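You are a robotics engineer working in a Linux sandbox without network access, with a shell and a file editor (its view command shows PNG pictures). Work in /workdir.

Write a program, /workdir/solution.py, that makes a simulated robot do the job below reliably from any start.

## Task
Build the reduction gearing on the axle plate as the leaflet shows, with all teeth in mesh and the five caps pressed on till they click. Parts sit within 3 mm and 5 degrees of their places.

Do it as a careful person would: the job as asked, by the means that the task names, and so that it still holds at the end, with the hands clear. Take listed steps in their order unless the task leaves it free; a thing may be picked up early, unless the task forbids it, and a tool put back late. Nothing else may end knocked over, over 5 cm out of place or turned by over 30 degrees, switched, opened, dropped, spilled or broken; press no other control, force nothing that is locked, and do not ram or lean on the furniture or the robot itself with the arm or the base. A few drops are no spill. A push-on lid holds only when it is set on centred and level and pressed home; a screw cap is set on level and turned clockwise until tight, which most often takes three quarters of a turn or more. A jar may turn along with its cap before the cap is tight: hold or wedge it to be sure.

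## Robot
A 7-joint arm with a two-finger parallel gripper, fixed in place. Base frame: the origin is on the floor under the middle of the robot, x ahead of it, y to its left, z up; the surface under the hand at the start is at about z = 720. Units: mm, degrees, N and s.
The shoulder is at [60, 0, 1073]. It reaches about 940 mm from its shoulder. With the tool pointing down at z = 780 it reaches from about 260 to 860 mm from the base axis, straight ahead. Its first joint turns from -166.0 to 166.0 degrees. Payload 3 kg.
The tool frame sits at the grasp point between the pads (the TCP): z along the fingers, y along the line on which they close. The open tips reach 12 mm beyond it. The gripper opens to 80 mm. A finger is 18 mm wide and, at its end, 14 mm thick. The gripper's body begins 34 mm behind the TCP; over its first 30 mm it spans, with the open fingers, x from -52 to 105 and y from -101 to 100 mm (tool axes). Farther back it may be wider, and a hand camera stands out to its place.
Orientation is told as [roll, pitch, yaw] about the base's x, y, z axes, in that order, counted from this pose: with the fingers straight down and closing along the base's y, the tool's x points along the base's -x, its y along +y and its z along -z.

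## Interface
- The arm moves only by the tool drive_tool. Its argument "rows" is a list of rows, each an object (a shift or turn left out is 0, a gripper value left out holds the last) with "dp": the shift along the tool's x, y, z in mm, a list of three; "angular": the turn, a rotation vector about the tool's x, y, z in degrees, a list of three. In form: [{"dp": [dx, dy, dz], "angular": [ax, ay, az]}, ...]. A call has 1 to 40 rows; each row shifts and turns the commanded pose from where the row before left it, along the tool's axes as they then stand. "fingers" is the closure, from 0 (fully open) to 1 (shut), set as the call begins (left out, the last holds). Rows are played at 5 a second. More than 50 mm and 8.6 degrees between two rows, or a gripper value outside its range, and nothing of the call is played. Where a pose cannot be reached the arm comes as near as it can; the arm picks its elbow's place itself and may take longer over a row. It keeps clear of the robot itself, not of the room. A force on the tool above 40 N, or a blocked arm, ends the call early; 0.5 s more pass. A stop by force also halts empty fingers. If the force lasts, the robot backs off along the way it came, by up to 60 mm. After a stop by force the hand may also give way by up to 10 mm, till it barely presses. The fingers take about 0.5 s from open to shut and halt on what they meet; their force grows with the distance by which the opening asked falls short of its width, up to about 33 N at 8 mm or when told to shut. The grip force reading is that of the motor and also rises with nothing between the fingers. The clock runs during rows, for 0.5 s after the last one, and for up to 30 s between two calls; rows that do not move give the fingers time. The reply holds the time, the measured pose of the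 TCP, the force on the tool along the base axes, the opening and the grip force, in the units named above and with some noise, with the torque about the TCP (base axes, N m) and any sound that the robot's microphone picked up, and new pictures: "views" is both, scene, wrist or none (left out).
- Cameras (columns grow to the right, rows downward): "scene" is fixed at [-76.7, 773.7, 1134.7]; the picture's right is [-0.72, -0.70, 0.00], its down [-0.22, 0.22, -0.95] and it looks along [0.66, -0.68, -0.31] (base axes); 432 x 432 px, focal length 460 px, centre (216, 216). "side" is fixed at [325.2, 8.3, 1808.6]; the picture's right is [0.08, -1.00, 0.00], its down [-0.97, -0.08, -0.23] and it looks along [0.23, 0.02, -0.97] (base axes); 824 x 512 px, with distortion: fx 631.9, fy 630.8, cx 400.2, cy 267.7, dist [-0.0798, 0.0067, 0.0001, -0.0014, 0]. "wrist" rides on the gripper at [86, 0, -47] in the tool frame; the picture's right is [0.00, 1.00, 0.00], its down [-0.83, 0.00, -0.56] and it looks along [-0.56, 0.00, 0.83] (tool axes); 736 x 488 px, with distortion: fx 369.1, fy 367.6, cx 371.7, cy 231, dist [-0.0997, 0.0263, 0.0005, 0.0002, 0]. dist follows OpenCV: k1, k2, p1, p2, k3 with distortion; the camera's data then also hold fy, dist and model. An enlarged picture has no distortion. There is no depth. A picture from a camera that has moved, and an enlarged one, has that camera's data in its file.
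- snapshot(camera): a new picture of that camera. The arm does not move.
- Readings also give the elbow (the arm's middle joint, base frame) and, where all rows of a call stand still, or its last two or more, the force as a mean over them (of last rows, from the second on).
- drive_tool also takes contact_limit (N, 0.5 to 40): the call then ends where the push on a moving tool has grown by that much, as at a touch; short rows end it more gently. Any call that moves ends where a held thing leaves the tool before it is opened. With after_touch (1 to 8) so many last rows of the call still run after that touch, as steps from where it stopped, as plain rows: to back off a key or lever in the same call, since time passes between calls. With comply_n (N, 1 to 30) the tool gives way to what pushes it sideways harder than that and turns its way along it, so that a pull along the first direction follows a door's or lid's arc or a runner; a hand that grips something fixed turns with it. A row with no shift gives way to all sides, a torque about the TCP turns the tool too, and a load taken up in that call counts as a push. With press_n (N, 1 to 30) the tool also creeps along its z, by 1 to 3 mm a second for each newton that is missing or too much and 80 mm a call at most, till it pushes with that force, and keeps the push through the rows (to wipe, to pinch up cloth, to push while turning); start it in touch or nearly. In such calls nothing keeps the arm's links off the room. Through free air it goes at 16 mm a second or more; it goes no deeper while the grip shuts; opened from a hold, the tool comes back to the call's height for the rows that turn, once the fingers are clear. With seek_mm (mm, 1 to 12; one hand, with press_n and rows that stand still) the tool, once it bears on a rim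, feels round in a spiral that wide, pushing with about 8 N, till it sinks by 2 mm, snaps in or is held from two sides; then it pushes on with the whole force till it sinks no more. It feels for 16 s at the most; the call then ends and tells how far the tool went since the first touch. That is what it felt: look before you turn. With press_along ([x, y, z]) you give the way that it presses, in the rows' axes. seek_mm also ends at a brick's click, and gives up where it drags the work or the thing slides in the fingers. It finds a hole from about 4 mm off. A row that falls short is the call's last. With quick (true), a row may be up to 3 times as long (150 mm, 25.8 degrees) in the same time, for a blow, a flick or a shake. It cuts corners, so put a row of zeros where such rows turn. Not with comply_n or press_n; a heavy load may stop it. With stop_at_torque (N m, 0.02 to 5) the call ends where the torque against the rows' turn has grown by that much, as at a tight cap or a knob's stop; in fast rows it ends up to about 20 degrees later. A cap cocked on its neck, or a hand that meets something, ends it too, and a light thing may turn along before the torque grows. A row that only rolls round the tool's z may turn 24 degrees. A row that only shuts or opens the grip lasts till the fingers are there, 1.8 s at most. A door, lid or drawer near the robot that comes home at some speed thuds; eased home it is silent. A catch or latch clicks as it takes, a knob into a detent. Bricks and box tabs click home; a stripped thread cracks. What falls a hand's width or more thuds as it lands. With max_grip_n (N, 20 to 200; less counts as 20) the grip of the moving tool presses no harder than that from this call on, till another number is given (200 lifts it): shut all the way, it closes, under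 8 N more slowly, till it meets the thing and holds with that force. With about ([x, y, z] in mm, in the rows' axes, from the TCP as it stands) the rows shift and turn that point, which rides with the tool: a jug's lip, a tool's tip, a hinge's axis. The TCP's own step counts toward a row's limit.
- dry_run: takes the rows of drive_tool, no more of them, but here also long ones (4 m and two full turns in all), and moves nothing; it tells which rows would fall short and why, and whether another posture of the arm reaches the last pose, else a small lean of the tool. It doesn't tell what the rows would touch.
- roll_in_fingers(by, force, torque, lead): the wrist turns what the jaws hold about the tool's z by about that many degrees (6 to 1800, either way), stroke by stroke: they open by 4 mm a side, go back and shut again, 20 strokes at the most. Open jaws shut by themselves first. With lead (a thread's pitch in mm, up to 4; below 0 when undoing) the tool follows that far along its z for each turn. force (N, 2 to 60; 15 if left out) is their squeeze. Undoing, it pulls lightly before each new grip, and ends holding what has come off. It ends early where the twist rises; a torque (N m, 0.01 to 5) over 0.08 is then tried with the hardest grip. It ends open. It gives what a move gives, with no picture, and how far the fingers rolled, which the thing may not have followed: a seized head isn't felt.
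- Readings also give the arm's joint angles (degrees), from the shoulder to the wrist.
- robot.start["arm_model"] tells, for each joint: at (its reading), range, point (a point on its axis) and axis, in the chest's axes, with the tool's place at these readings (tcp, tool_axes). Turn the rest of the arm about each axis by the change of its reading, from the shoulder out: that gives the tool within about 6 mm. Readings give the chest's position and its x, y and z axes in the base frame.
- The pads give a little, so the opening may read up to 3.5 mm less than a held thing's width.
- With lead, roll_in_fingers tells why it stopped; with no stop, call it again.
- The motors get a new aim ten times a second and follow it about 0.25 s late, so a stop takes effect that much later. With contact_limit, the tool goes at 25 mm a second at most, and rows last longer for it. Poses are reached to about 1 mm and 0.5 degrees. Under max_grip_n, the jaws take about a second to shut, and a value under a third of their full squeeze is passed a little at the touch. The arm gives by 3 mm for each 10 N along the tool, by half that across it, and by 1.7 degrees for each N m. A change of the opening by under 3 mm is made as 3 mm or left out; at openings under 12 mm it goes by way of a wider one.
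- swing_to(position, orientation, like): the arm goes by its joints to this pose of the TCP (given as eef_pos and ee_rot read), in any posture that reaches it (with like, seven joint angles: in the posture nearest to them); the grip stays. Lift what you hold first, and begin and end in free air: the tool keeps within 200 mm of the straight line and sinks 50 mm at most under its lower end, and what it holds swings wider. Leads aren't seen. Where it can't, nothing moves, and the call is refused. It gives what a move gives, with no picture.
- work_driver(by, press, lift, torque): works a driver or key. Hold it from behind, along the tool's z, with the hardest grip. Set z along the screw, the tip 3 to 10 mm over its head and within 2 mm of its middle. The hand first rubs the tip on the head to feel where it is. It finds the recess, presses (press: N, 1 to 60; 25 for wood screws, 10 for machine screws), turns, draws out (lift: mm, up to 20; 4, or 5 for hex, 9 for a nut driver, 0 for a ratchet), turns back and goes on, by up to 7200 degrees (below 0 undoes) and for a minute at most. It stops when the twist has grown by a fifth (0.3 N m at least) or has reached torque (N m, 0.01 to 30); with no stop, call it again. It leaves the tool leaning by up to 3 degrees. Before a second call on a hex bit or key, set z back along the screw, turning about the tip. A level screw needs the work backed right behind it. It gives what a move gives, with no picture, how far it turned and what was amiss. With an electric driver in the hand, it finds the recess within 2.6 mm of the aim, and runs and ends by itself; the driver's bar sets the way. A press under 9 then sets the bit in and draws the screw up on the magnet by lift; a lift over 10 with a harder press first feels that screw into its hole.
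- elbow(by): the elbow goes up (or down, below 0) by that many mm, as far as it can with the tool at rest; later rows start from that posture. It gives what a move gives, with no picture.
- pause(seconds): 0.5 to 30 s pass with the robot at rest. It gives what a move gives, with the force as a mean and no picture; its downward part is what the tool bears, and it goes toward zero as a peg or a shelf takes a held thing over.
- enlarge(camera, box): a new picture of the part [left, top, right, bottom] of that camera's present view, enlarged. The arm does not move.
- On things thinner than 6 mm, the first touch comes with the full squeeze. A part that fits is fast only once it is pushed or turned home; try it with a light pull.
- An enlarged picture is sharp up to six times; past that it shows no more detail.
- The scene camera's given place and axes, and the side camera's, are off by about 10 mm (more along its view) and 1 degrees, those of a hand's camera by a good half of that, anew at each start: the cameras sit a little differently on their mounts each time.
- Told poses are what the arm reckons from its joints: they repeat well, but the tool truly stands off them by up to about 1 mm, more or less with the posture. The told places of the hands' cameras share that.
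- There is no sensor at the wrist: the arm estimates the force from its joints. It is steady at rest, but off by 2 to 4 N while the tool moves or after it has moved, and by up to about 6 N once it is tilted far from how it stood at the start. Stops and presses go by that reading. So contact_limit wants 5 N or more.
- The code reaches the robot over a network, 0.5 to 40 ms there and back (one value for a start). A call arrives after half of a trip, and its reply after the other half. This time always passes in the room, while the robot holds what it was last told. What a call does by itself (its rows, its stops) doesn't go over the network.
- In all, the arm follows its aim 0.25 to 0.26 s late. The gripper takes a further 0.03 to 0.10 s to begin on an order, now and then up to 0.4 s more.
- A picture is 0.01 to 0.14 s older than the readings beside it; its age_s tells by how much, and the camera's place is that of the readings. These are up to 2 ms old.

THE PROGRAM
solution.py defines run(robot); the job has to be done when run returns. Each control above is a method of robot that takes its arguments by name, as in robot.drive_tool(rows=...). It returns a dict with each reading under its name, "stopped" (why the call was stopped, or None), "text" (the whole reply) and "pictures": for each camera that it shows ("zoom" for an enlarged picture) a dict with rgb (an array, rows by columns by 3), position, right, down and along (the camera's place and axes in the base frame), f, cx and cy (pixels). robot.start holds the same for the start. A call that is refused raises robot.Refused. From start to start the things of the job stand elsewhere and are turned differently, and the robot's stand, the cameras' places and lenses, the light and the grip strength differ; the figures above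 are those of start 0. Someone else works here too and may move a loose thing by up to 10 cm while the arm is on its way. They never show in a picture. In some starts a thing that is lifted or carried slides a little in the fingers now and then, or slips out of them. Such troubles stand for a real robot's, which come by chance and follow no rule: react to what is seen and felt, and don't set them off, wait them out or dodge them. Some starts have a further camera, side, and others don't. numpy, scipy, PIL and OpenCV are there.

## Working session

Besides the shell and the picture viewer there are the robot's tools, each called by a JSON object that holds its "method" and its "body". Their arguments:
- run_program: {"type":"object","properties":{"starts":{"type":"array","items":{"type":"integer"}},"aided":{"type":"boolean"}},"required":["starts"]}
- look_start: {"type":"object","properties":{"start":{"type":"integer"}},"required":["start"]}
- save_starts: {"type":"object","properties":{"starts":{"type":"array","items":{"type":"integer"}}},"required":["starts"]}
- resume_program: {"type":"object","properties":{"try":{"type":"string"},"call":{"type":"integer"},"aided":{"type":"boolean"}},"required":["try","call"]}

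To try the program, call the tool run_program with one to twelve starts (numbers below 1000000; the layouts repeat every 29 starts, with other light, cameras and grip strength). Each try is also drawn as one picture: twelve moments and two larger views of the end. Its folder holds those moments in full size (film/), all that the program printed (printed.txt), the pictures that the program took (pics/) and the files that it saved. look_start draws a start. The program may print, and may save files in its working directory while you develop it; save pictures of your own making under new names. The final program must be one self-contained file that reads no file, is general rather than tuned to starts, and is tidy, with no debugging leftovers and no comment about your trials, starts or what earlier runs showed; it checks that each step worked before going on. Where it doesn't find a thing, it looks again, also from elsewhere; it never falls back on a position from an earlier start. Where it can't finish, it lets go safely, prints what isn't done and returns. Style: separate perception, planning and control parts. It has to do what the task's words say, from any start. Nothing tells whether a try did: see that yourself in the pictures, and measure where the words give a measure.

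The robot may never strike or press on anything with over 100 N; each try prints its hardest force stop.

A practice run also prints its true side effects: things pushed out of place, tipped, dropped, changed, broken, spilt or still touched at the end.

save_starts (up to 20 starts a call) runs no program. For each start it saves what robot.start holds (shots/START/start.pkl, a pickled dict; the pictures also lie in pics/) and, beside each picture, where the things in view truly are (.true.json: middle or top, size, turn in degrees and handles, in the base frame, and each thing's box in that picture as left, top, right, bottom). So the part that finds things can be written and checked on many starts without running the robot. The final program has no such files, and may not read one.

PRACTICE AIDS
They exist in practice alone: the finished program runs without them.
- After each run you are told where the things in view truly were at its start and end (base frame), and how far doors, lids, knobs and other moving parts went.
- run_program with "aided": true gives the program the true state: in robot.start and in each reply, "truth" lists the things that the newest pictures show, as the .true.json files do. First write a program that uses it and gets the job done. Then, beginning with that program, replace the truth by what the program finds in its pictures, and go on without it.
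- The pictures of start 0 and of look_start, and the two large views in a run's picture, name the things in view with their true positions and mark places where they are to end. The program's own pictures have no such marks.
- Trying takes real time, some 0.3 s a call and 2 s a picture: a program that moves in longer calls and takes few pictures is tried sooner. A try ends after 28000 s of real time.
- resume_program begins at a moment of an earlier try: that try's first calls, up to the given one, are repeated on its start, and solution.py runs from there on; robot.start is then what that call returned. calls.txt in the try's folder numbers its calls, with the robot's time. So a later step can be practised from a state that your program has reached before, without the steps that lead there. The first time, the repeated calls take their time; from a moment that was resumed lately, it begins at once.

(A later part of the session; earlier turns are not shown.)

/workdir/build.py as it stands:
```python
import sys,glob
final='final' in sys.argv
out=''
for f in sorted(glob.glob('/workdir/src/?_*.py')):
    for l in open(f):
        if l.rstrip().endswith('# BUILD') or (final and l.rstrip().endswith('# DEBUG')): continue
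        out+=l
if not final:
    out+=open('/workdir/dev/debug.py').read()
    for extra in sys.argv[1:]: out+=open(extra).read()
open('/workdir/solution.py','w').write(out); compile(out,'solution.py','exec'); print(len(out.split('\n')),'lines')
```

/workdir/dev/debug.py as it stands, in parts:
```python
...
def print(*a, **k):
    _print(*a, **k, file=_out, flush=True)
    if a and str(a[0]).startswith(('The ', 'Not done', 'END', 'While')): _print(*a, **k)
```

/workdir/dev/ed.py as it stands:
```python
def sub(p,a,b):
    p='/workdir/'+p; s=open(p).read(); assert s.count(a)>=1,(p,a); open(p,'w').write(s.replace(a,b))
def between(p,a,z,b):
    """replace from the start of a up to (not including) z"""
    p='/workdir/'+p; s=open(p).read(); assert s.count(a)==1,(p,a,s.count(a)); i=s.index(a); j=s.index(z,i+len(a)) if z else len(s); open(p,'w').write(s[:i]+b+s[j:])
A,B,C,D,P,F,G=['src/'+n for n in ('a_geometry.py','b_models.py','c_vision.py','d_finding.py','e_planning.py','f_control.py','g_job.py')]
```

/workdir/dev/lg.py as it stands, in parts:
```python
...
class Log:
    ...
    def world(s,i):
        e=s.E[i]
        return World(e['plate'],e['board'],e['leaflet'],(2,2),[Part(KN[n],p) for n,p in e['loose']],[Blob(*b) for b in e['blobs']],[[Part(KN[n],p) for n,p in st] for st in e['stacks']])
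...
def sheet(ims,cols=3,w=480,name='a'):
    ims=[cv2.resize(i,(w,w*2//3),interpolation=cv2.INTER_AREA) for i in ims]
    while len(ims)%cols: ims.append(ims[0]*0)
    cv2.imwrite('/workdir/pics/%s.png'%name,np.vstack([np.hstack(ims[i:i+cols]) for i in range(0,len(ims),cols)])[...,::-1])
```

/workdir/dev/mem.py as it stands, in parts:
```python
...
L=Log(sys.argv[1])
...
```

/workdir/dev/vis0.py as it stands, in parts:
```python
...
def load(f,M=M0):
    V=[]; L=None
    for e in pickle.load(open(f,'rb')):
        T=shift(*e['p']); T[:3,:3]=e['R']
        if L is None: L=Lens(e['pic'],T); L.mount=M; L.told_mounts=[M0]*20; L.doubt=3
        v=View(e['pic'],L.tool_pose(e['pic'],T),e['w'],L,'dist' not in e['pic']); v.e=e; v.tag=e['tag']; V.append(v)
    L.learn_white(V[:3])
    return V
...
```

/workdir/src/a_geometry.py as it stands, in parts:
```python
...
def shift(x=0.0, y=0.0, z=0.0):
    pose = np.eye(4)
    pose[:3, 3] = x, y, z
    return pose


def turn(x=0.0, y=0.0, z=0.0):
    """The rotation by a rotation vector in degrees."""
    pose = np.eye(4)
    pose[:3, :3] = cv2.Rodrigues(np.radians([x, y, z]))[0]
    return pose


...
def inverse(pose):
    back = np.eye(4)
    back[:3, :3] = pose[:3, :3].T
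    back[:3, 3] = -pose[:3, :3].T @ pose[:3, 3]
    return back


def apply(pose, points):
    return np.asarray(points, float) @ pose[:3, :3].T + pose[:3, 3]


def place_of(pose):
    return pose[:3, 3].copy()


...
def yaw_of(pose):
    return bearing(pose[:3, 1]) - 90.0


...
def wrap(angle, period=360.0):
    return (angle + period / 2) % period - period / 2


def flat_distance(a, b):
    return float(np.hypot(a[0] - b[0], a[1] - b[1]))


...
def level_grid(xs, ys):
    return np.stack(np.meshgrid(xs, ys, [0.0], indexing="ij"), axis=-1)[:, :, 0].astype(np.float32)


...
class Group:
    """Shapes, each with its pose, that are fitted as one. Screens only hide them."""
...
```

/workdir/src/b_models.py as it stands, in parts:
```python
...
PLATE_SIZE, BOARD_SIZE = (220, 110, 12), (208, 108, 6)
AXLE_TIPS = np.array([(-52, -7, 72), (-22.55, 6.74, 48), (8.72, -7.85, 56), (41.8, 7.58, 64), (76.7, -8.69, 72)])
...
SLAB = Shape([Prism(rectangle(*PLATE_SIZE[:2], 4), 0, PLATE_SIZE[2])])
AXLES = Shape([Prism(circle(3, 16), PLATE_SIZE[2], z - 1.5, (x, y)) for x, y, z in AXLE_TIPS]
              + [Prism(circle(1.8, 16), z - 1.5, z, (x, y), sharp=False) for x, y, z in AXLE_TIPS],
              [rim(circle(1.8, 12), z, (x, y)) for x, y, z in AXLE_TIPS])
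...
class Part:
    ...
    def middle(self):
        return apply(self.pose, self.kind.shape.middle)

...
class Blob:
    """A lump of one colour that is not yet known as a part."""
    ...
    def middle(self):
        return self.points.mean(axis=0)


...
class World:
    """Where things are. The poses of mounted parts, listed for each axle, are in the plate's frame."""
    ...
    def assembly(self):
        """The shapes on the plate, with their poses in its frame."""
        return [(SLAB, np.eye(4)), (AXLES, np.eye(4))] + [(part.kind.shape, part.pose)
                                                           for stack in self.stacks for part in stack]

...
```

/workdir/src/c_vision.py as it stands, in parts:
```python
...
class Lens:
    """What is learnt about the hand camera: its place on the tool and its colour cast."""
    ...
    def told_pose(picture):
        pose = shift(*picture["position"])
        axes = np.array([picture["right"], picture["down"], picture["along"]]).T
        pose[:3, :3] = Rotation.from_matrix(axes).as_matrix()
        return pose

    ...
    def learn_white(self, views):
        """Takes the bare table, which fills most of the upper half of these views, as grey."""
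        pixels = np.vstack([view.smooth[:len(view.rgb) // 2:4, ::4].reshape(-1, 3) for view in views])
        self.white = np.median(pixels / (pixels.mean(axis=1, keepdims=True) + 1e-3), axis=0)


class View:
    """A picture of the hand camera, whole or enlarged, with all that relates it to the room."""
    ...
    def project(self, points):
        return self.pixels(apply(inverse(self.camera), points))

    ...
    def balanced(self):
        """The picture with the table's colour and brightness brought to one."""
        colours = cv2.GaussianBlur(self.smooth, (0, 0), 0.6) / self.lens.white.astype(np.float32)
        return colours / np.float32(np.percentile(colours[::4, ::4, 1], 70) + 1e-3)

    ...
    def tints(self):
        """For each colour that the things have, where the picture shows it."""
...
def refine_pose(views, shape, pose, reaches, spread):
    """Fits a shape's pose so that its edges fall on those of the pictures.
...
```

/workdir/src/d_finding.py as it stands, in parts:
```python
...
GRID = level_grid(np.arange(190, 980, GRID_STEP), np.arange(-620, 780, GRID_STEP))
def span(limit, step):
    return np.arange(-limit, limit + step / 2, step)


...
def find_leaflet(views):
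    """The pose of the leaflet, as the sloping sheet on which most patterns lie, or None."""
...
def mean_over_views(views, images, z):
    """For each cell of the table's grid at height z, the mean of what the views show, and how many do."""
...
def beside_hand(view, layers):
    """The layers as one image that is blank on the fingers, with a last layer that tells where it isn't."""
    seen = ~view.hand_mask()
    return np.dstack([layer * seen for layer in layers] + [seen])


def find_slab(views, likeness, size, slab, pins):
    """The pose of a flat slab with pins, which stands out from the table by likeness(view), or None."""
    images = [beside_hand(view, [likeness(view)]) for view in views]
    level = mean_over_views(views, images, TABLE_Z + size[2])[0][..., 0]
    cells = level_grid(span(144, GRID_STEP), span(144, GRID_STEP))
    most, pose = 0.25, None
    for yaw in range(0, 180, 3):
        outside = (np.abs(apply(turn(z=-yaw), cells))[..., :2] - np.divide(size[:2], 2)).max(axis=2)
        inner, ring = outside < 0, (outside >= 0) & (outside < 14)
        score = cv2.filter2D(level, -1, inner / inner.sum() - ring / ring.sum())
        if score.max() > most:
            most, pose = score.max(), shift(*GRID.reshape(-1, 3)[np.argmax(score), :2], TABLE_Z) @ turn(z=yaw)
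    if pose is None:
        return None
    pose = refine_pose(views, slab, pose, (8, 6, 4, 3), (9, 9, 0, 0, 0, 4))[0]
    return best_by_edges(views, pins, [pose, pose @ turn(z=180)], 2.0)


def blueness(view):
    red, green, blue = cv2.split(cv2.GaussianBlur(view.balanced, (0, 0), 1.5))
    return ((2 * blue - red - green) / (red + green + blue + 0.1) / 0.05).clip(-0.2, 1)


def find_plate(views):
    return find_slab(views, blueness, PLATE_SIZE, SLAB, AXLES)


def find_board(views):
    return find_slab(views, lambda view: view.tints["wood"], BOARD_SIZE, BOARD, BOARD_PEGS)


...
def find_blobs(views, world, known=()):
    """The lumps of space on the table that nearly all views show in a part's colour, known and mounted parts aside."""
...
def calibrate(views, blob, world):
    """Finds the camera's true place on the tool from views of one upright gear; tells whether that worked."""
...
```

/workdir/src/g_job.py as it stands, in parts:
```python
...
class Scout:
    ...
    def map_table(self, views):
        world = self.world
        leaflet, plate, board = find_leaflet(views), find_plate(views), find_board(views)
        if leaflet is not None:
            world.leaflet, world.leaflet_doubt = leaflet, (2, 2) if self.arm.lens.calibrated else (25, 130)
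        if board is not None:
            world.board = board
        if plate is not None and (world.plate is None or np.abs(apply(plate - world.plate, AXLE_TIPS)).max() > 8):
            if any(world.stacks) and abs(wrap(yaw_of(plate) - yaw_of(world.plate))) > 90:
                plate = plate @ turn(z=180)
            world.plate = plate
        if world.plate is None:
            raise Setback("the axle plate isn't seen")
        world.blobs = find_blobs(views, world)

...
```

{"method": "run_program", "body": {"starts": [158,156,149,150,151,152]}}

```text
start 158: the program ran to its end; ended at 1527 s after 870 calls; force stops 0; side effects: none; picture: runs/029_start158/film.png
truly, at the start (base frame, mm): axle plate middle [573.0, -54.0, 756.0], turned 8.0 degrees; short spacer middle [893.0, 265.0, 725.0], turned -7.0 degrees; short spacer middle [530.0, 237.0, 725.0], turned -14.0 degrees; medium spacer middle [776.0, 75.0, 729.0], turned 58.0 degrees; long spacer middle [717.0, 88.0, 733.0], turned -124.0 degrees; extra long spacer middle [669.0, 402.0, 737.0], turned 118.0 degrees; hand crank middle [845.0, 297.0, 749.0], turned 82.0 degrees; red gear middle [699.0, -393.0, 727.0], turned 111.0 degrees; yellow gear middle [619.0, -420.0, 727.0], turned -115.0 degrees; green gear middle [742.0, -267.0, 727.0], turned 132.0 degrees; blue gear middle [792.0, -66.0, 727.0], turned 25.0 degrees; axle cap middle [848.0, 82.0, 727.0], turned -15.0 degrees; axle cap middle [792.0, 6.0, 727.0], turned -63.0 degrees; axle cap middle [854.0, -23.0, 727.0], turned -67.0 degrees; axle cap middle [816.0, -288.0, 727.0], turned -13.0 degrees; axle cap middle [814.0, -211.0, 727.0], turned 104.0 degrees
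truly, at the end (base frame, mm): axle plate middle [573.0, -54.0, 756.0], turned 8.0 degrees; short spacer middle [550.0, -50.0, 738.0], turned 143.0 degrees; short spacer middle [523.0, -68.0, 738.0], turned -60.0 degrees; medium spacer middle [583.0, -61.0, 742.0], turned 121.0 degrees; long spacer middle [613.0, -40.0, 746.0], turned -117.0 degrees; extra long spacer middle [651.0, -52.0, 750.0], turned 128.0 degrees; hand crank middle [510.0, -70.0, 772.0], turned 7.0 degrees; red gear middle [550.0, -51.0, 750.0], turned 147.0 degrees; yellow gear middle [583.0, -60.0, 758.0], turned -98.0 degrees; green gear middle [614.0, -41.0, 766.0], turned 137.0 degrees; blue gear middle [651.0, -52.0, 774.0], turned 30.0 degrees; axle cap middle [583.0, -61.0, 774.0], turned -38.0 degrees; axle cap middle [523.0, -68.0, 790.0], turned -74.0 degrees; axle cap middle [614.0, -41.0, 782.0], turned -100.0 degrees; axle cap middle [650.0, -52.0, 790.0], turned 72.0 degrees; axle cap middle [550.0, -51.0, 766.0], turned 108.0 degrees
The short spacer for axle 2: the hand crank is no longer between the fingers; looking again.

start 156: the program ran to its end; ended at 1555 s after 914 calls; force stops 0; side effects: none; picture: runs/029_start156/film.png
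truly, at the start (base frame, mm): axle plate middle [458.0, 205.0, 756.0], turned 7.0 degrees; short spacer middle [507.0, 451.0, 725.0], turned -108.0 degrees; short spacer middle [580.0, 367.0, 731.0], turned 108.0 degrees; medium spacer middle [770.0, 232.0, 729.0], turned -20.0 degrees; long spacer middle [624.0, 225.0, 733.0], turned -103.0 degrees; extra long spacer middle [566.0, 304.0, 737.0], turned -122.0 degrees; hand crank middle [692.0, 457.0, 733.0], turned -137.0 degrees; red gear middle [788.0, -133.0, 727.0], turned 88.0 degrees; yellow gear middle [608.0, -145.0, 727.0], turned 8.0 degrees; green gear middle [813.0, -62.0, 727.0], turned -86.0 degrees; blue gear middle [470.0, -6.0, 727.0], turned -169.0 degrees; axle cap middle [668.0, 242.0, 727.0], turned 46.0 degrees; axle cap middle [627.0, 185.0, 727.0], turned 48.0 degrees; axle cap middle [594.0, -88.0, 727.0], turned 97.0 degrees; axle cap middle [520.0, -112.0, 727.0], turned 68.0 degrees; axle cap middle [740.0, -57.0, 727.0], turned 106.0 degrees
truly, at the end (base frame, mm): axle plate middle [498.0, 174.0, 756.0], turned 8.0 degrees; short spacer middle [448.0, 160.0, 738.0], turned -166.0 degrees; short spacer middle [475.0, 178.0, 738.0], turned 65.0 degrees; medium spacer middle [508.0, 168.0, 742.0], turned 7.0 degrees; long spacer middle [539.0, 188.0, 746.0], turned -104.0 degrees; extra long spacer middle [575.0, 176.0, 750.0], turned -106.0 degrees; hand crank middle [435.0, 159.0, 772.0], turned 7.0 degrees; red gear middle [475.0, 178.0, 750.0], turned 75.0 degrees; yellow gear middle [508.0, 168.0, 758.0], turned 23.0 degrees; green gear middle [539.0, 187.0, 766.0], turned -120.0 degrees; blue gear middle [575.0, 176.0, 774.0], turned 175.0 degrees; axle cap middle [539.0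, 187.0, 782.0], turned 19.0 degrees; axle cap middle [508.0, 168.0, 774.0], turned -67.0 degrees; axle cap middle [475.0, 178.0, 766.0], turned 96.0 degrees; axle cap middle [448.0, 161.0, 790.0], turned 71.0 degrees; axle cap middle [575.0, 176.0, 790.0], turned 101.0 degrees
The short spacer for axle 1: the axle plate doesn't show clearly; looking again.
The axle cap for axle 3: it doesn't show where it was; looking again.

start 149: the program ran to its end; ended at 2255 s after 1525 calls; force stops 0; side effects: none; picture: runs/029_start149/film.png
truly, at the start (base frame, mm): axle plate middle [654.0, 204.0, 756.0], turned -90.0 degrees; short spacer middle [549.0, 262.0, 725.0], turned 101.0 degrees; short spacer middle [783.0, 296.0, 725.0], turned -16.0 degrees; medium spacer middle [789.0, 463.0, 729.0], turned -33.0 degrees; long spacer middle [549.0, 193.0, 733.0], turned 20.0 degrees; extra long spacer middle [744.0, 286.0, 737.0], turned 54.0 degrees; hand crank middle [699.0, 603.0, 749.0], turned -1.0 degrees; red gear middle [797.0, 23.0, 727.0], turned -70.0 degrees; yellow gear middle [613.0, -189.0, 727.0], turned -24.0 degrees; green gear middle [434.0, -43.0, 727.0], turned 130.0 degrees; blue gear middle [765.0, 218.0, 727.0], turned -85.0 degrees; axle cap middle [715.0, -14.0, 727.0], turned 106.0 degrees; axle cap middle [697.0, -116.0, 727.0], turned -90.0 degrees; axle cap middle [476.0, 143.0, 727.0], turned -160.0 degrees; axle cap middle [749.0, 131.0, 727.0], turned 52.0 degrees; axle cap middle [733.0, 65.0, 727.0], turned -127.0 degrees
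truly, at the end (base frame, mm): axle plate middle [654.0, 204.0, 756.0], turned -90.0 degrees; short spacer middle [647.0, 256.0, 738.0], turned 141.0 degrees; short spacer middle [661.0, 227.0, 738.0], turned -114.0 degrees; medium spacer middle [646.0, 196.0, 742.0], turned 159.0 degrees; long spacer middle [662.0, 163.0, 746.0], turned 179.0 degrees; extra long spacer middle [645.0, 128.0, 750.0], turned -158.0 degrees; hand crank middle [699.0, 603.0, 749.0], turned -1.0 degrees; red gear middle [661.0, 227.0, 750.0], turned -23.0 degrees; yellow gear middle [646.0, 196.0, 758.0], turned 73.0 degrees; green gear middle [662.0, 163.0, 766.0], turned -171.0 degrees; blue gear middle [750.0, 178.0, 727.0], turned -86.0 degrees; axle cap middle [715.0, -14.0, 727.0], turned 106.0 degrees; axle cap middle [697.0, -116.0, 727.0], turned -90.0 degrees; axle cap middle [476.0, 143.0, 727.0], turned -160.0 degrees; axle cap middle [749.0, 131.0, 727.0], turned 52.0 degrees; axle cap middle [733.0, 65.0, 727.0], turned -127.0 degrees
The blue gear for axle 5: it doesn't show where it was; looking again.
The blue gear for axle 5: the axle plate doesn't show clearly; looking again.
The blue gear for axle 5: the axle plate doesn't show clearly; looking again.
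The blue gear for axle 5: the axle plate doesn't show clearly; looking again.
The blue gear for axle 5: the axle plate doesn't show clearly; looking again.
The blue gear for axle 5: the axle plate doesn't show clearly; looking again.
The blue gear for axle 5: the axle plate doesn't show clearly; looking again.
The blue gear for axle 5: the axle plate doesn't show clearly; looking again.
The blue gear for axle 5: the axle plate doesn't show clearly; looking again.
The blue gear for axle 5: the axle plate doesn't show clearly; looking again.
The blue gear for axle 5: the axle plate doesn't show clearly; looking again.
The blue gear for axle 5: the axle plate doesn't show clearly; looking again.
The blue gear for axle 5: the axle plate doesn't show clearly; looking again.
The blue gear for axle 5: the axle plate doesn't show clearly; looking again.
The blue gear for axle 5: the axle plate doesn't show clearly; looking again.
The blue gear for axle 5: the axle plate doesn't show clearly; looking again.
The blue gear for axle 5: the axle plate doesn't show clearly; looking again.
The blue gear for axle 5: the axle plate doesn't show clearly; looking again.
Not done: the blue gear on axle 5.
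Not done: the hand crank on axle 1.
Not done: the axle cap on axle 1.
Not done: the axle cap on axle 2.
Not done: the axle cap on axle 3.
Not done: the axle cap on axle 4.
Not done: the axle cap on axle 5.

start 150: the program ran to its end; ended at 1511 s after 877 calls; force stops 0; side effects: none; picture: runs/029_start150/film.png
truly, at the start (base frame, mm): axle plate middle [578.0, 128.0, 756.0], turned -94.0 degrees; short spacer middle [528.0, 312.0, 725.0], turned -166.0 degrees; short spacer middle [458.0, 306.0, 725.0], turned 60.0 degrees; medium spacer middle [577.0, 340.0, 735.0], turned -49.0 degrees; long spacer middle [720.0, 235.0, 733.0], turned 172.0 degrees; extra long spacer middle [816.0, 433.0, 737.0], turned -139.0 degrees; hand crank middle [436.0, 59.0, 749.0], turned 50.0 degrees; red gear middle [630.0, -176.0, 727.0], turned -45.0 degrees; yellow gear middle [599.0, -43.0, 727.0], turned -147.0 degrees; green gear middle [440.0, 184.0, 727.0], turned -30.0 degrees; blue gear middle [714.0, 159.0, 727.0], turned -171.0 degrees; axle cap middle [679.0, 71.0, 727.0], turned 92.0 degrees; axle cap middle [755.0, 228.0, 727.0], turned 105.0 degrees; axle cap middle [784.0, -215.0, 727.0], turned 101.0 degrees; axle cap middle [789.0, -87.0, 727.0], turned -126.0 degrees; axle cap middle [711.0, -43.0, 727.0], turned 140.0 degrees
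truly, at the end (base frame, mm): axle plate middle [578.0, 128.0, 756.0], turned -94.0 degrees; short spacer middle [586.0, 151.0, 738.0], turned 72.0 degrees; short spacer middle [574.0, 181.0, 738.0], turned 93.0 degrees; medium spacer middle [569.0, 120.0, 742.0], turned 38.0 degrees; long spacer middle [582.0, 86.0, 746.0], turned -41.0 degrees; extra long spacer middle [563.0, 53.0, 750.0], turned 17.0 degrees; hand crank middle [576.0, 193.0, 772.0], turned -94.0 degrees; red gear middle [586.0, 150.0, 750.0], turned 45.0 degrees; yellow gear middle [569.0, 120.0, 758.0], turned -54.0 degrees; green gear middle [582.0, 86.0, 766.0], turned 8.0 degrees; blue gear middle [563.0, 53.0, 774.0], turned -144.0 degrees; axle cap middle [575.0, 181.0, 790.0], turned 146.0 degrees; axle cap middle [569.0, 120.0, 774.0], turned 168.0 degrees; axle cap middle [563.0, 52.0, 790.0], turned -180.0 degrees; axle cap middle [582.0, 86.0, 782.0], turned -46.0 degrees; axle cap middle [586.0, 150.0, 766.0], turned -149.0 degrees

start 151: the program ran to its end; ended at 1335 s after 812 calls; force stops 0; side effects: none; picture: runs/029_start151/film.png
truly, at the start (base frame, mm): axle plate middle [602.0, 143.0, 756.0], turned -86.0 degrees; short spacer middle [540.0, 443.0, 727.0], turned 77.0 degrees; short spacer middle [461.0, 157.0, 725.0], turned 22.0 degrees; medium spacer middle [797.0, 236.0, 729.0], turned 171.0 degrees; long spacer middle [565.0, 294.0, 733.0], turned -28.0 degrees; extra long spacer middle [512.0, 55.0, 737.0], turned 130.0 degrees; hand crank middle [754.0, 340.0, 749.0], turned -42.0 degrees; red gear middle [734.0, -141.0, 727.0], turned -98.0 degrees; yellow gear middle [724.0, 25.0, 727.0], turned 0.0 degrees; green gear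 middle [674.0, -250.0, 727.0], turned 5.0 degrees; blue gear middle [744.0, 151.0, 727.0], turned -130.0 degrees; axle cap middle [783.0, -50.0, 727.0], turned -4.0 degrees; axle cap middle [699.0, 306.0, 727.0], turned 80.0 degrees; axle cap middle [422.0, -87.0, 727.0], turned -12.0 degrees; axle cap middle [752.0, -61.0, 727.0], turned -88.0 degrees; axle cap middle [533.0, -97.0, 727.0], turned 36.0 degrees
truly, at the end (base frame, mm): axle plate middle [602.0, 143.0, 756.0], turned -86.0 degrees; short spacer middle [607.0, 166.0, 738.0], turned 21.0 degrees; short spacer middle [591.0, 194.0, 738.0], turned 73.0 degrees; medium spacer middle [595.0, 134.0, 742.0], turned -85.0 degrees; long spacer middle [613.0, 102.0, 746.0], turned 73.0 degrees; extra long spacer middle [599.0, 66.0, 750.0], turned -63.0 degrees; hand crank middle [590.0, 207.0, 772.0], turned -85.0 degrees; red gear middle [607.0, 166.0, 750.0], turned -19.0 degrees; yellow gear middle [595.0, 133.0, 758.0], turned 77.0 degrees; green gear middle [613.0, 102.0, 766.0], turned 103.0 degrees; blue gear middle [599.0, 66.0, 774.0], turned -63.0 degrees; axle cap middle [599.0, 66.0, 790.0], turned 76.0 degrees; axle cap middle [613.0, 102.0, 782.0], turned 125.0 degrees; axle cap middle [591.0, 194.0, 790.0], turned 72.0 degrees; axle cap middle [595.0, 134.0, 774.0], turned 14.0 degrees; axle cap middle [607.0, 166.0, 766.0], turned 123.0 degrees
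The axle cap for axle 3: the axle cap is no longer between the fingers; looking again.

start 152: the program ran to its end; ended at 1241 s after 715 calls; force stops 0; side effects: none; picture: runs/029_start152/film.png
truly, at the start (base frame, mm): axle plate middle [648.0, 114.0, 756.0], turned -89.0 degrees; short spacer middle [741.0, 195.0, 725.0], turned 154.0 degrees; short spacer middle [795.0, 422.0, 725.0], turned 51.0 degrees; medium spacer middle [573.0, 444.0, 729.0], turned 175.0 degrees; long spacer middle [486.0, 426.0, 733.0], turned -18.0 degrees; extra long spacer middle [730.0, 434.0, 743.0], turned 154.0 degrees; hand crank middle [625.0, 398.0, 755.0], turned 4.0 degrees; red gear middle [467.0, 122.0, 727.0], turned -36.0 degrees; yellow gear middle [762.0, 85.0, 727.0], turned -144.0 degrees; green gear middle [739.0, -96.0, 727.0], turned -78.0 degrees; blue gear middle [485.0, -48.0, 727.0], turned -146.0 degrees; axle cap middle [795.0, -124.0, 727.0], turned 98.0 degrees; axle cap middle [717.0, -168.0, 727.0], turned 90.0 degrees; axle cap middle [809.0, 218.0, 727.0], turned 176.0 degrees; axle cap middle [555.0, -109.0, 727.0], turned -106.0 degrees; axle cap middle [695.0, -323.0, 727.0], turned 133.0 degrees
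truly, at the end (base frame, mm): axle plate middle [649.0, 114.0, 756.0], turned -89.0 degrees; short spacer middle [640.0, 166.0, 738.0], turned -153.0 degrees; short spacer middle [655.0, 137.0, 738.0], turned 39.0 degrees; medium spacer middle [641.0, 105.0, 742.0], turned -172.0 degrees; long spacer middle [657.0, 73.0, 746.0], turned 70.0 degrees; extra long spacer middle [642.0, 37.0, 750.0], turned -53.0 degrees; hand crank middle [640.0, 179.0, 772.0], turned -88.0 degrees; red gear middle [655.0, 137.0, 750.0], turned 15.0 degrees; yellow gear middle [641.0, 105.0, 758.0], turned -78.0 degrees; green gear middle [657.0, 73.0, 766.0], turned -18.0 degrees; blue gear middle [642.0, 37.0, 774.0], turned -68.0 degrees; axle cap middle [657.0, 73.0, 782.0], turned 178.0 degrees; axle cap middle [655.0, 137.0, 766.0], turned 174.0 degrees; axle cap middle [642.0, 38.0, 790.0], turned -111.0 degrees; axle cap middle [640.0, 166.0, 790.0], turned -21.0 degrees; axle cap middle [641.0, 106.0, 774.0], turned -129.0 degrees
```

```bash
cd /workdir; ls runs/029_start149; ls runs/029_start149/pics | wc -l; ls runs/029_start149/pics | grep png | sed -n 92,125p | tr '\n' ' '; f=$(ls runs/029_start149/pics/*.json | sed -n 110p); echo $f; cat $f | tr -d ' \n' | cut -c1-700
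```

```text
calls.txt
film
film.png
pics
printed.txt
solution.py
716
1263_wrist.png 1267_wrist.png 1271_zoom.png 1275_zoom.png 1279_zoom.png 1285_wrist.png 1289_wrist.png 128_zoom.png 1293_wrist.png 1297_wrist.png 1301_wrist.png 1305_wrist.png 1309_wrist.png 1313_wrist.png 1317_wrist.png 1321_wrist.png 1325_wrist.png 1329_wrist.png 1334_zoom.png 1338_zoom.png 133_zoom.png 1342_zoom.png 1348_wrist.png 1352_wrist.png 1356_wrist.png 1360_wrist.png 1364_wrist.png 1368_wrist.png 1372_wrist.png 1376_wrist.png 137_zoom.png 1380_wrist.png 1384_wrist.png 1388_wrist.png runs/029_start149/pics/1334_zoom.json
{"position":[600.6,202.6,913.0],"right":[-0.347,0.9379,-0.0018],"down":[0.7765,0.2883,0.5604],"along":[0.526,0.193,-0.8282],"f":481.6,"cx":368.4,"cy":244.2,"age_s":0.036}
```

```bash
cd /workdir && python - <<'E'
import sys; sys.path.insert(0,'/workdir/dev')
from lg import *
fs=sorted(glob.glob('runs/029_start149/pics/*.png'),key=lambda f:int(os.path.basename(f).split('_')[0]))
names=[os.path.basename(f)[:-4] for f in fs]
k=[i for i in range(30,len(fs)) if 'wrist' in names[i] and 'zoom' in names[i-1]][0]
print(names[k-1:k+16])
sheet([cv2.imread(fs[i])[...,::-1] for i in (k+1,k+6,k+7,k+12,k+13,k+14)],3,400)
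E
```

```text
['519_zoom', '525_wrist', '529_wrist', '533_wrist', '537_wrist', '541_wrist', '545_wrist', '549_wrist', '553_wrist', '558_wrist', '562_wrist', '566_wrist', '570_wrist', '574_zoom', '578_zoom', '582_zoom', '589_wrist']
```

View /workdir/pics/a.png

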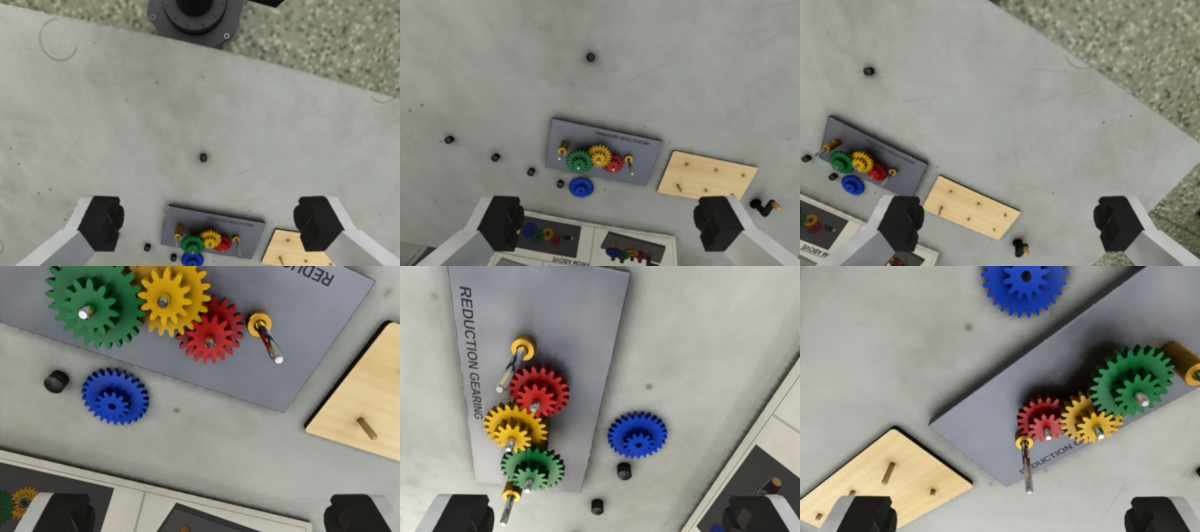

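```bash
cd /workdir && cat > dev/fin.py <<'E'
"""views from the pictures of a run of the final build"""
import sys,json; sys.path.insert(0,'/workdir/dev')
from lg import *
class Fin:
    def __init__(s,run):
        s.fs=sorted(glob.glob('/workdir/runs/%s/pics/*.png'%run),key=lambda f:int(os.path.basename(f).split('_')[0]))
        s.fs=[f for f in s.fs if 'wrist' in f or 'zoom' in f]; s.fs=[f for f in s.fs if int(os.path.basename(f).split('_')[0])>1]
        s.nom=Lens.told_pose(dict(position=[86,0,-47],right=[0,1,0],down=[-.83,0,-.56],along=[-.56,0,.83]))
        p=s.pic(0); s.lens=Lens(p,Lens.told_pose(p)@inverse(s.nom))
        V=s.views(range(12)); s.lens.learn_white(V[4:]); w=World(); w.plate=find_plate(V); w.board=find_board(V); B=find_blobs(V,w)
        CV=s.views(range(12,20)); b=min((b for b in B if b.tint!='black' and len(b.points)>150),key=lambda b:np.linalg.norm(CV[0].project(b.middle)-CV[0].size/2))
        assert calibrate(CV,Blob(b.tint,np.r_[b.middle[:2],727][None]),w)
        s.surveys=[i for i in range(len(s.fs)) if 'wrist' in s.fs[i] and (i==0 or 'zoom' in s.fs[i-1])]
    def pic(s,i):
        p=json.load(open(s.fs[i][:-3]+'json')); p['rgb']=cv2.imread(s.fs[i])[...,::-1]; return p
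    def view(s,i,w=80):
        p=s.pic(i); return View(p,Lens.told_pose(p)@inverse(s.nom),w,s.lens,'zoom' in s.fs[i])
    def views(s,idx): return [s.view(i) for i in idx]
E
python - <<'E'
import sys; sys.path.insert(0,'/workdir/dev')
from fin import *
F=Fin('029_start149'); out=[]
for i in F.surveys[:4]:
    V=F.views(range(i,i+12)); p=find_plate(V); print(i,None if p is None else (place_of(p).round(),round(yaw_of(p))))
    lv=mean_over_views(V,[beside_hand(v,[blueness(v)]) for v in V],732)[0][...,0]
    rgb=mean_over_views(V,[beside_hand(v,cv2.split(v.balanced)) for v in V],732)[0]
    out.append(np.vstack([np.repeat((lv*200+50)[...,None],3,2)[60:240,160:400],(rgb*170)[60:240,160:400]]).clip(0,255))
cv2.imwrite('pics/a.png',np.hstack(out)[...,::-1].astype(np.uint8))
E
```

```text
calibration 8 [-4.26  0.71  8.44 -0.59  0.3  -0.14 -1.   -7.24 -4.79 -0.02 -0.06  0.33] 0.17412174329955923 [765.00040778 218.81976686 720.04206838]
0 (array([655., 207., 720.]), -90)
99 (array([697., 246., 720.]), -220)
114 (array([695., 244., 720.]), -219)
129 (array([681., 147., 720.]), 16)
```

View /workdir/pics/a.png

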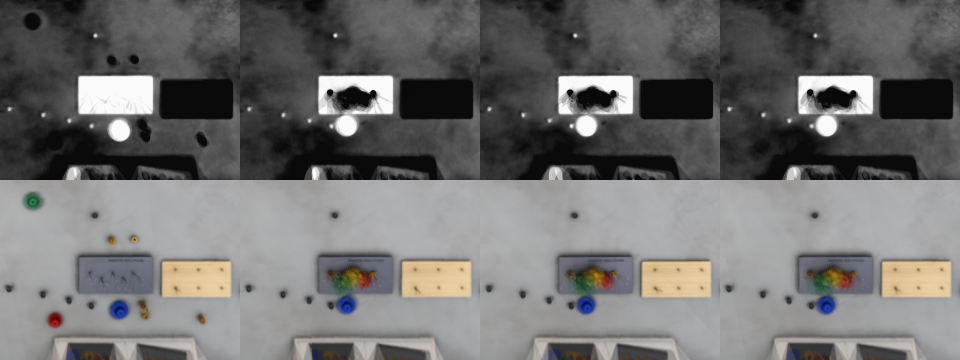

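```bash
cd /workdir && cat > dev/plates.py <<'E'
import sys; sys.path.insert(0,'/workdir/dev')
from fin import *
from multiprocessing import Pool
cv2.setNumThreads(1)
def maps(V):
    def sat(v):
        b=cv2.GaussianBlur(v.balanced,(0,0),1.5); return (b.max(2)-b.min(2))/(b.max(2)+.05)
    return mean_over_views(V,[beside_hand(v,[blueness(v),sat(v),v.balanced[...,1],v.tints['red']|v.tints['yellow']|v.tints['green']|v.tints['blue']]) for v in V],732)[0].astype(np.float16)
def job(a):
    n,i=a; L=Log(n); V=L.views(range(i,i+12)); lens=L.view(30).lens
    for v in V: v.lens=lens
    return n,i,maps(V),L.E[min(i+(25 if i==0 else 16),len(L.E)-1)]['plate']
if __name__=='__main__':
    J=[]
    for run in sorted(glob.glob('/workdir/runs/0[123]*')):
        n=os.path.basename(run)
        if not os.path.exists(run+'/log.pkl') or n<'019': continue
        E=Log(n).E; S=[i for i in range(len(E)-12) if all(e['tag']=='look_round' for e in E[i:i+12]) and (i==0 or E[i-1]['tag']!='look_round')]
        J+=[(n,i) for i in sorted({S[0],S[len(S)//2],S[-1]})]
    out=Pool(2).map(job,J)
    F=Fin('029_start149'); out+=[('029_start149',i,maps(F.views(range(i,i+12))),shift(654,204,720)@turn(z=-90)) for i in F.surveys[:4]]
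    pickle.dump(out,open('/tmp/plates.pkl','wb')); print(len(out))
E
python dev/plates.py; cat > dev/plates2.py <<'E'
import sys; sys.path.insert(0,'/workdir/dev')
from lg import *
D=pickle.load(open('/tmp/plates.pkl','rb')); cells=level_grid(span(144,3),span(144,3))
def ev(level,true,band):
    good=bad=-9; d=np.linalg.norm(GRID[...,:2]-true[:2,3],axis=2)
    for yaw in range(0,180,3):
        o=(np.abs(apply(turn(z=-yaw),cells))[...,:2]-(110,55)).max(2); inner,ring=(o<0)&(o>-band),(o>=0)&(o<14)
        s=cv2.filter2D(level,-1,inner/inner.sum()-ring/ring.sum()); ok=(d<16)&(abs(wrap(yaw-yaw_of(true),180))<8)
        good=max(good,s[ok].max(initial=-9)); bad=max(bad,s[(d>25)|(abs(wrap(yaw-yaw_of(true),180))>14)].max())
    return round(float(good),2),round(float(bad),2)
for name,f,band in (('old',lambda m:m[...,0],99),('band',lambda m:m[...,0],14),('band+viv',lambda m:m[...,0]*(1-m[...,3])+.4*m[...,3],14)):
    R=[(n[4:],i,*ev(f(m.astype(np.float32)),t,band)) for n,i,m,t in D]
    print(name,sorted(R,key=lambda r:r[2]/r[3])[:8])
E
python dev/plates2.py
```

```text
Traceback (most recent call last):
  File "/workdir/dev/plates.py", line 19, in <module>
    J+=[(n,i) for i in sorted({S[0],S[len(S)//2],S[-1]})]
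                               ~^^^
IndexError: list index out of range
Traceback (most recent call last):
  File "/workdir/dev/plates2.py", line 3, in <module>
    D=pickle.load(open('/tmp/plates.pkl','rb')); cells=level_grid(span(144,3),span(144,3))
                  ~~~~^^^^^^^^^^^^^^^^^^^^^^^^
FileNotFoundError: [Errno 2] No such file or directory: '/tmp/plates.pkl'
```

```bash
cd /workdir && sed -i 's/        J+=\[(n,i) for i in sorted/        if S: J+=[(n,i) for i in sorted/' dev/plates.py && python dev/plates.py | tail -1 && python dev/plates2.py
```

```text
82
old [('start149', 99, 0.3, 0.37), ('start149', 114, 0.29, 0.35), ('start149', 129, 0.29, 0.35), ('start148', 154, 0.34, 0.31), ('start149', 0, 0.69, 0.6), ('start148', 128, 0.36, 0.3), ('start120', 0, 0.76, 0.61), ('start33', 0, 0.84, 0.67)]
band [('start149', 0, 0.68, 0.51), ('start177', 101, 0.77, 0.57), ('start148', 154, 0.64, 0.47), ('start9', 85, 0.78, 0.57), ('start148', 128, 0.66, 0.46), ('start69', 187, 0.79, 0.55), ('start120', 0, 0.75, 0.52), ('start33', 0, 0.83, 0.57)]
band+viv [('start177', 101, 0.72, 0.55), ('start148', 154, 0.6, 0.45), ('start149', 0, 0.68, 0.51), ('start148', 128, 0.62, 0.45), ('start9', 85, 0.78, 0.56), ('start69', 187, 0.75, 0.53), ('start120', 0, 0.75, 0.52), ('start33', 0, 0.83, 0.57)]
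```

```bash
cd /workdir && cat > /tmp/e.py <<'E'
import sys; sys.path.insert(0,'/workdir/dev')
from ed import *
sub(D,'''        inner, ring = outside < 0, (outside >= 0) & (outside < 14)
        score = cv2.filter2D(level, -1, inner / inner.sum() - ring / ring.sum())
''','''        border, around = (outside > -14) & (outside < 0), (outside >= 0) & (outside < 14)
        score = cv2.filter2D(level, -1, border / border.sum() - around / around.sum())
''')
sub(D,'''"""The pose of a flat slab with pins, which stands out from the table by likeness(view), or None."""''','''"""The pose of a flat slab with pins, whose border stands out from the table by likeness(view), or None."""''')
sub(D,'''def find_plate(views):
    return find_slab(views, blueness, PLATE_SIZE, SLAB, AXLES)
''','''def find_plate(views, world):
    """The plate's pose, or None. The known one stands unless the pictures bear out another one better."""
    def support(pose):
        return refine_pose(views, Group(world.assembly()), pose, (4, 3, 2), (3, 3, 0, 0, 0, 1))[1]

    found = find_slab(views, blueness, PLATE_SIZE, SLAB, AXLES)
    if found is None or world.plate is None:
        return world.plate if found is None else found
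    if any(world.stacks):
        found = max(found, found @ turn(z=180), key=support)
    print("  find plate", round(support(world.plate), 2), round(support(found), 2), place_of(found).round())  # DEBUG
    elsewhere = np.abs(apply(found - world.plate, AXLE_TIPS)).max() > 8
    return found if elsewhere and support(found) > support(world.plate) - 0.05 else world.plate
''')
between(G,'        leaflet, plate, board = find_leaflet','        if leaflet is not None:','''        leaflet, board = find_leaflet(views), find_board(views)
''')
between(G,'        if plate is not None and (world.plate is None','        if world.plate is None:','''        world.plate = find_plate(views, world)
''')
E
python /tmp/e.py; sed -i 's/find_plate(V)/find_plate(V,w)/' dev/fin.py dev/mem.py; cat > dev/plates3.py <<'E'
import sys; sys.path.insert(0,'/workdir/dev')
from fin import *
import d_finding
from multiprocessing import Pool
cv2.setNumThreads(1)
def job(a):
    n,i,true=a; L=Log(n); V=L.views(range(i,i+12)); lens=L.view(30).lens; msg=[]
    d_finding.print=lambda *a:msg.append(a[1:3])
    err=lambda p,t:round(np.abs(apply(p-t,AXLE_TIPS)).max(),1) if p is not None else 999
    raw=err(find_plate(V,World()),true) if i==0 else 0
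    for v in V: v.lens=lens
    w=L.world(i); e1=err(find_plate(V,w),true)
    w.plate=shift(30,-35)@true; e2=err(find_plate(V,w),true)
    b=find_board(V); tb=L.E[min(i+25,len(L.E)-1) if i==0 else i+12]['board']
    return n[4:],i,sum(map(len,w.stacks)),raw,e1,e2,err(b,tb),msg[-1]
if __name__=='__main__':
    D=pickle.load(open('/tmp/plates.pkl','rb'))
    R=Pool(2).map(job,[(n,i,t) for n,i,m,t in D if not n.startswith('029')])
    print(len(R),'support of wrong place max',max(r[-1][0] for r in R),'of right place min',min(r[-1][1] for r in R))
    for r in R:
        if r[3]>25 or max(r[4:7])>5: print(r)
    F=Fin('029_start149')
    for i in F.surveys[:4]:
        p=find_plate(F.views(range(i,i+12)),World()); print(place_of(p).round(),round(yaw_of(p)))
E
time python dev/plates3.py
```

```text
78 support of wrong place max 0.17 of right place min 0.42
('start12', 0, 0, 999, 0.7, 0.7, 0.0, (0.06, 0.51))
('start5', 0, 0, 999, 0.0, 0.0, 0.0, (0.04, 0.52))
('start6', 0, 0, 999, 0.8, 0.8, 0.0, (0.07, 0.55))
('start9', 0, 0, 999, 1.0, 1.0, 0.0, (0.06, 0.52))
('start39', 0, 0, 999, 1.0, 1.0, 0.0, (0.06, 0.54))
('start58', 0, 0, 999, 1.4, 1.4, 0.0, (0.04, 0.5))
('start66', 0, 0, 999, 0.7, 0.7, 0.0, (0.07, 0.57))
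('start69', 0, 0, 999, 1.5, 1.5, 0.0, (0.06, 0.51))
('start116', 0, 0, 999, 1.2, 1.2, 0.0, (0.05, 0.5))
('start129', 0, 0, 999, 0.8, 0.8, 0.0, (0.06, 0.61))
('start148', 0, 0, 999, 1.1, 1.1, 0.0, (0.05, 0.53))
('start155', 0, 0, 999, 2.1, 2.1, 0.0, (0.05, 0.5))
('start118', 0, 0, 999, 0.9, 0.9, 0.0, (0.06, 0.57))
('start125', 0, 0, 999, 0.7, 0.7, 0.0, (0.07, 0.54))
('start130', 0, 0, 999, 1.2, 1.2, 0.0, (0.08, 0.53))
('start177', 0, 0, 999, 1.0, 1.0, 0.0, (0.05, 0.55))
calibration 8 [-4.26  0.71  8.44 -0.59  0.3  -0.14 -1.   -7.24 -4.79 -0.02 -0.06  0.33] 0.17412174329955923 [765.00040778 218.81976686 720.04206838]
[655. 207. 720.] -90
[655. 206. 720.] -90
[655. 207. 720.] -90
[655. 207. 720.] -90
real	7m4.161s
user	13m23.442s
sys	0m6.260s
```

```bash
cd /workdir && python - <<'E'
import sys; sys.path.insert(0,'/workdir/dev')
from lg import *
R=[]
for n,i,m,t in pickle.load(open('/tmp/plates.pkl','rb')):
    if i or n.startswith('029'): continue
    V=Log(n).views(range(12)); V[0].lens.learn_white(V[4:]); p=find_plate(V,World())
    R.append(999 if p is None else round(flat_distance(place_of(p),place_of(t))))
print(sorted(R))
E
python build.py
```

```text
[1, 2, 2, 2, 3, 3, 3, 3, 3, 3, 3, 4, 4, 4, 4, 5, 5, 6, 6, 6, 7, 7, 7, 7, 7, 7, 8, 8, 8, 9, 9, 10, 11, 13, 14]
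2397 lines
```

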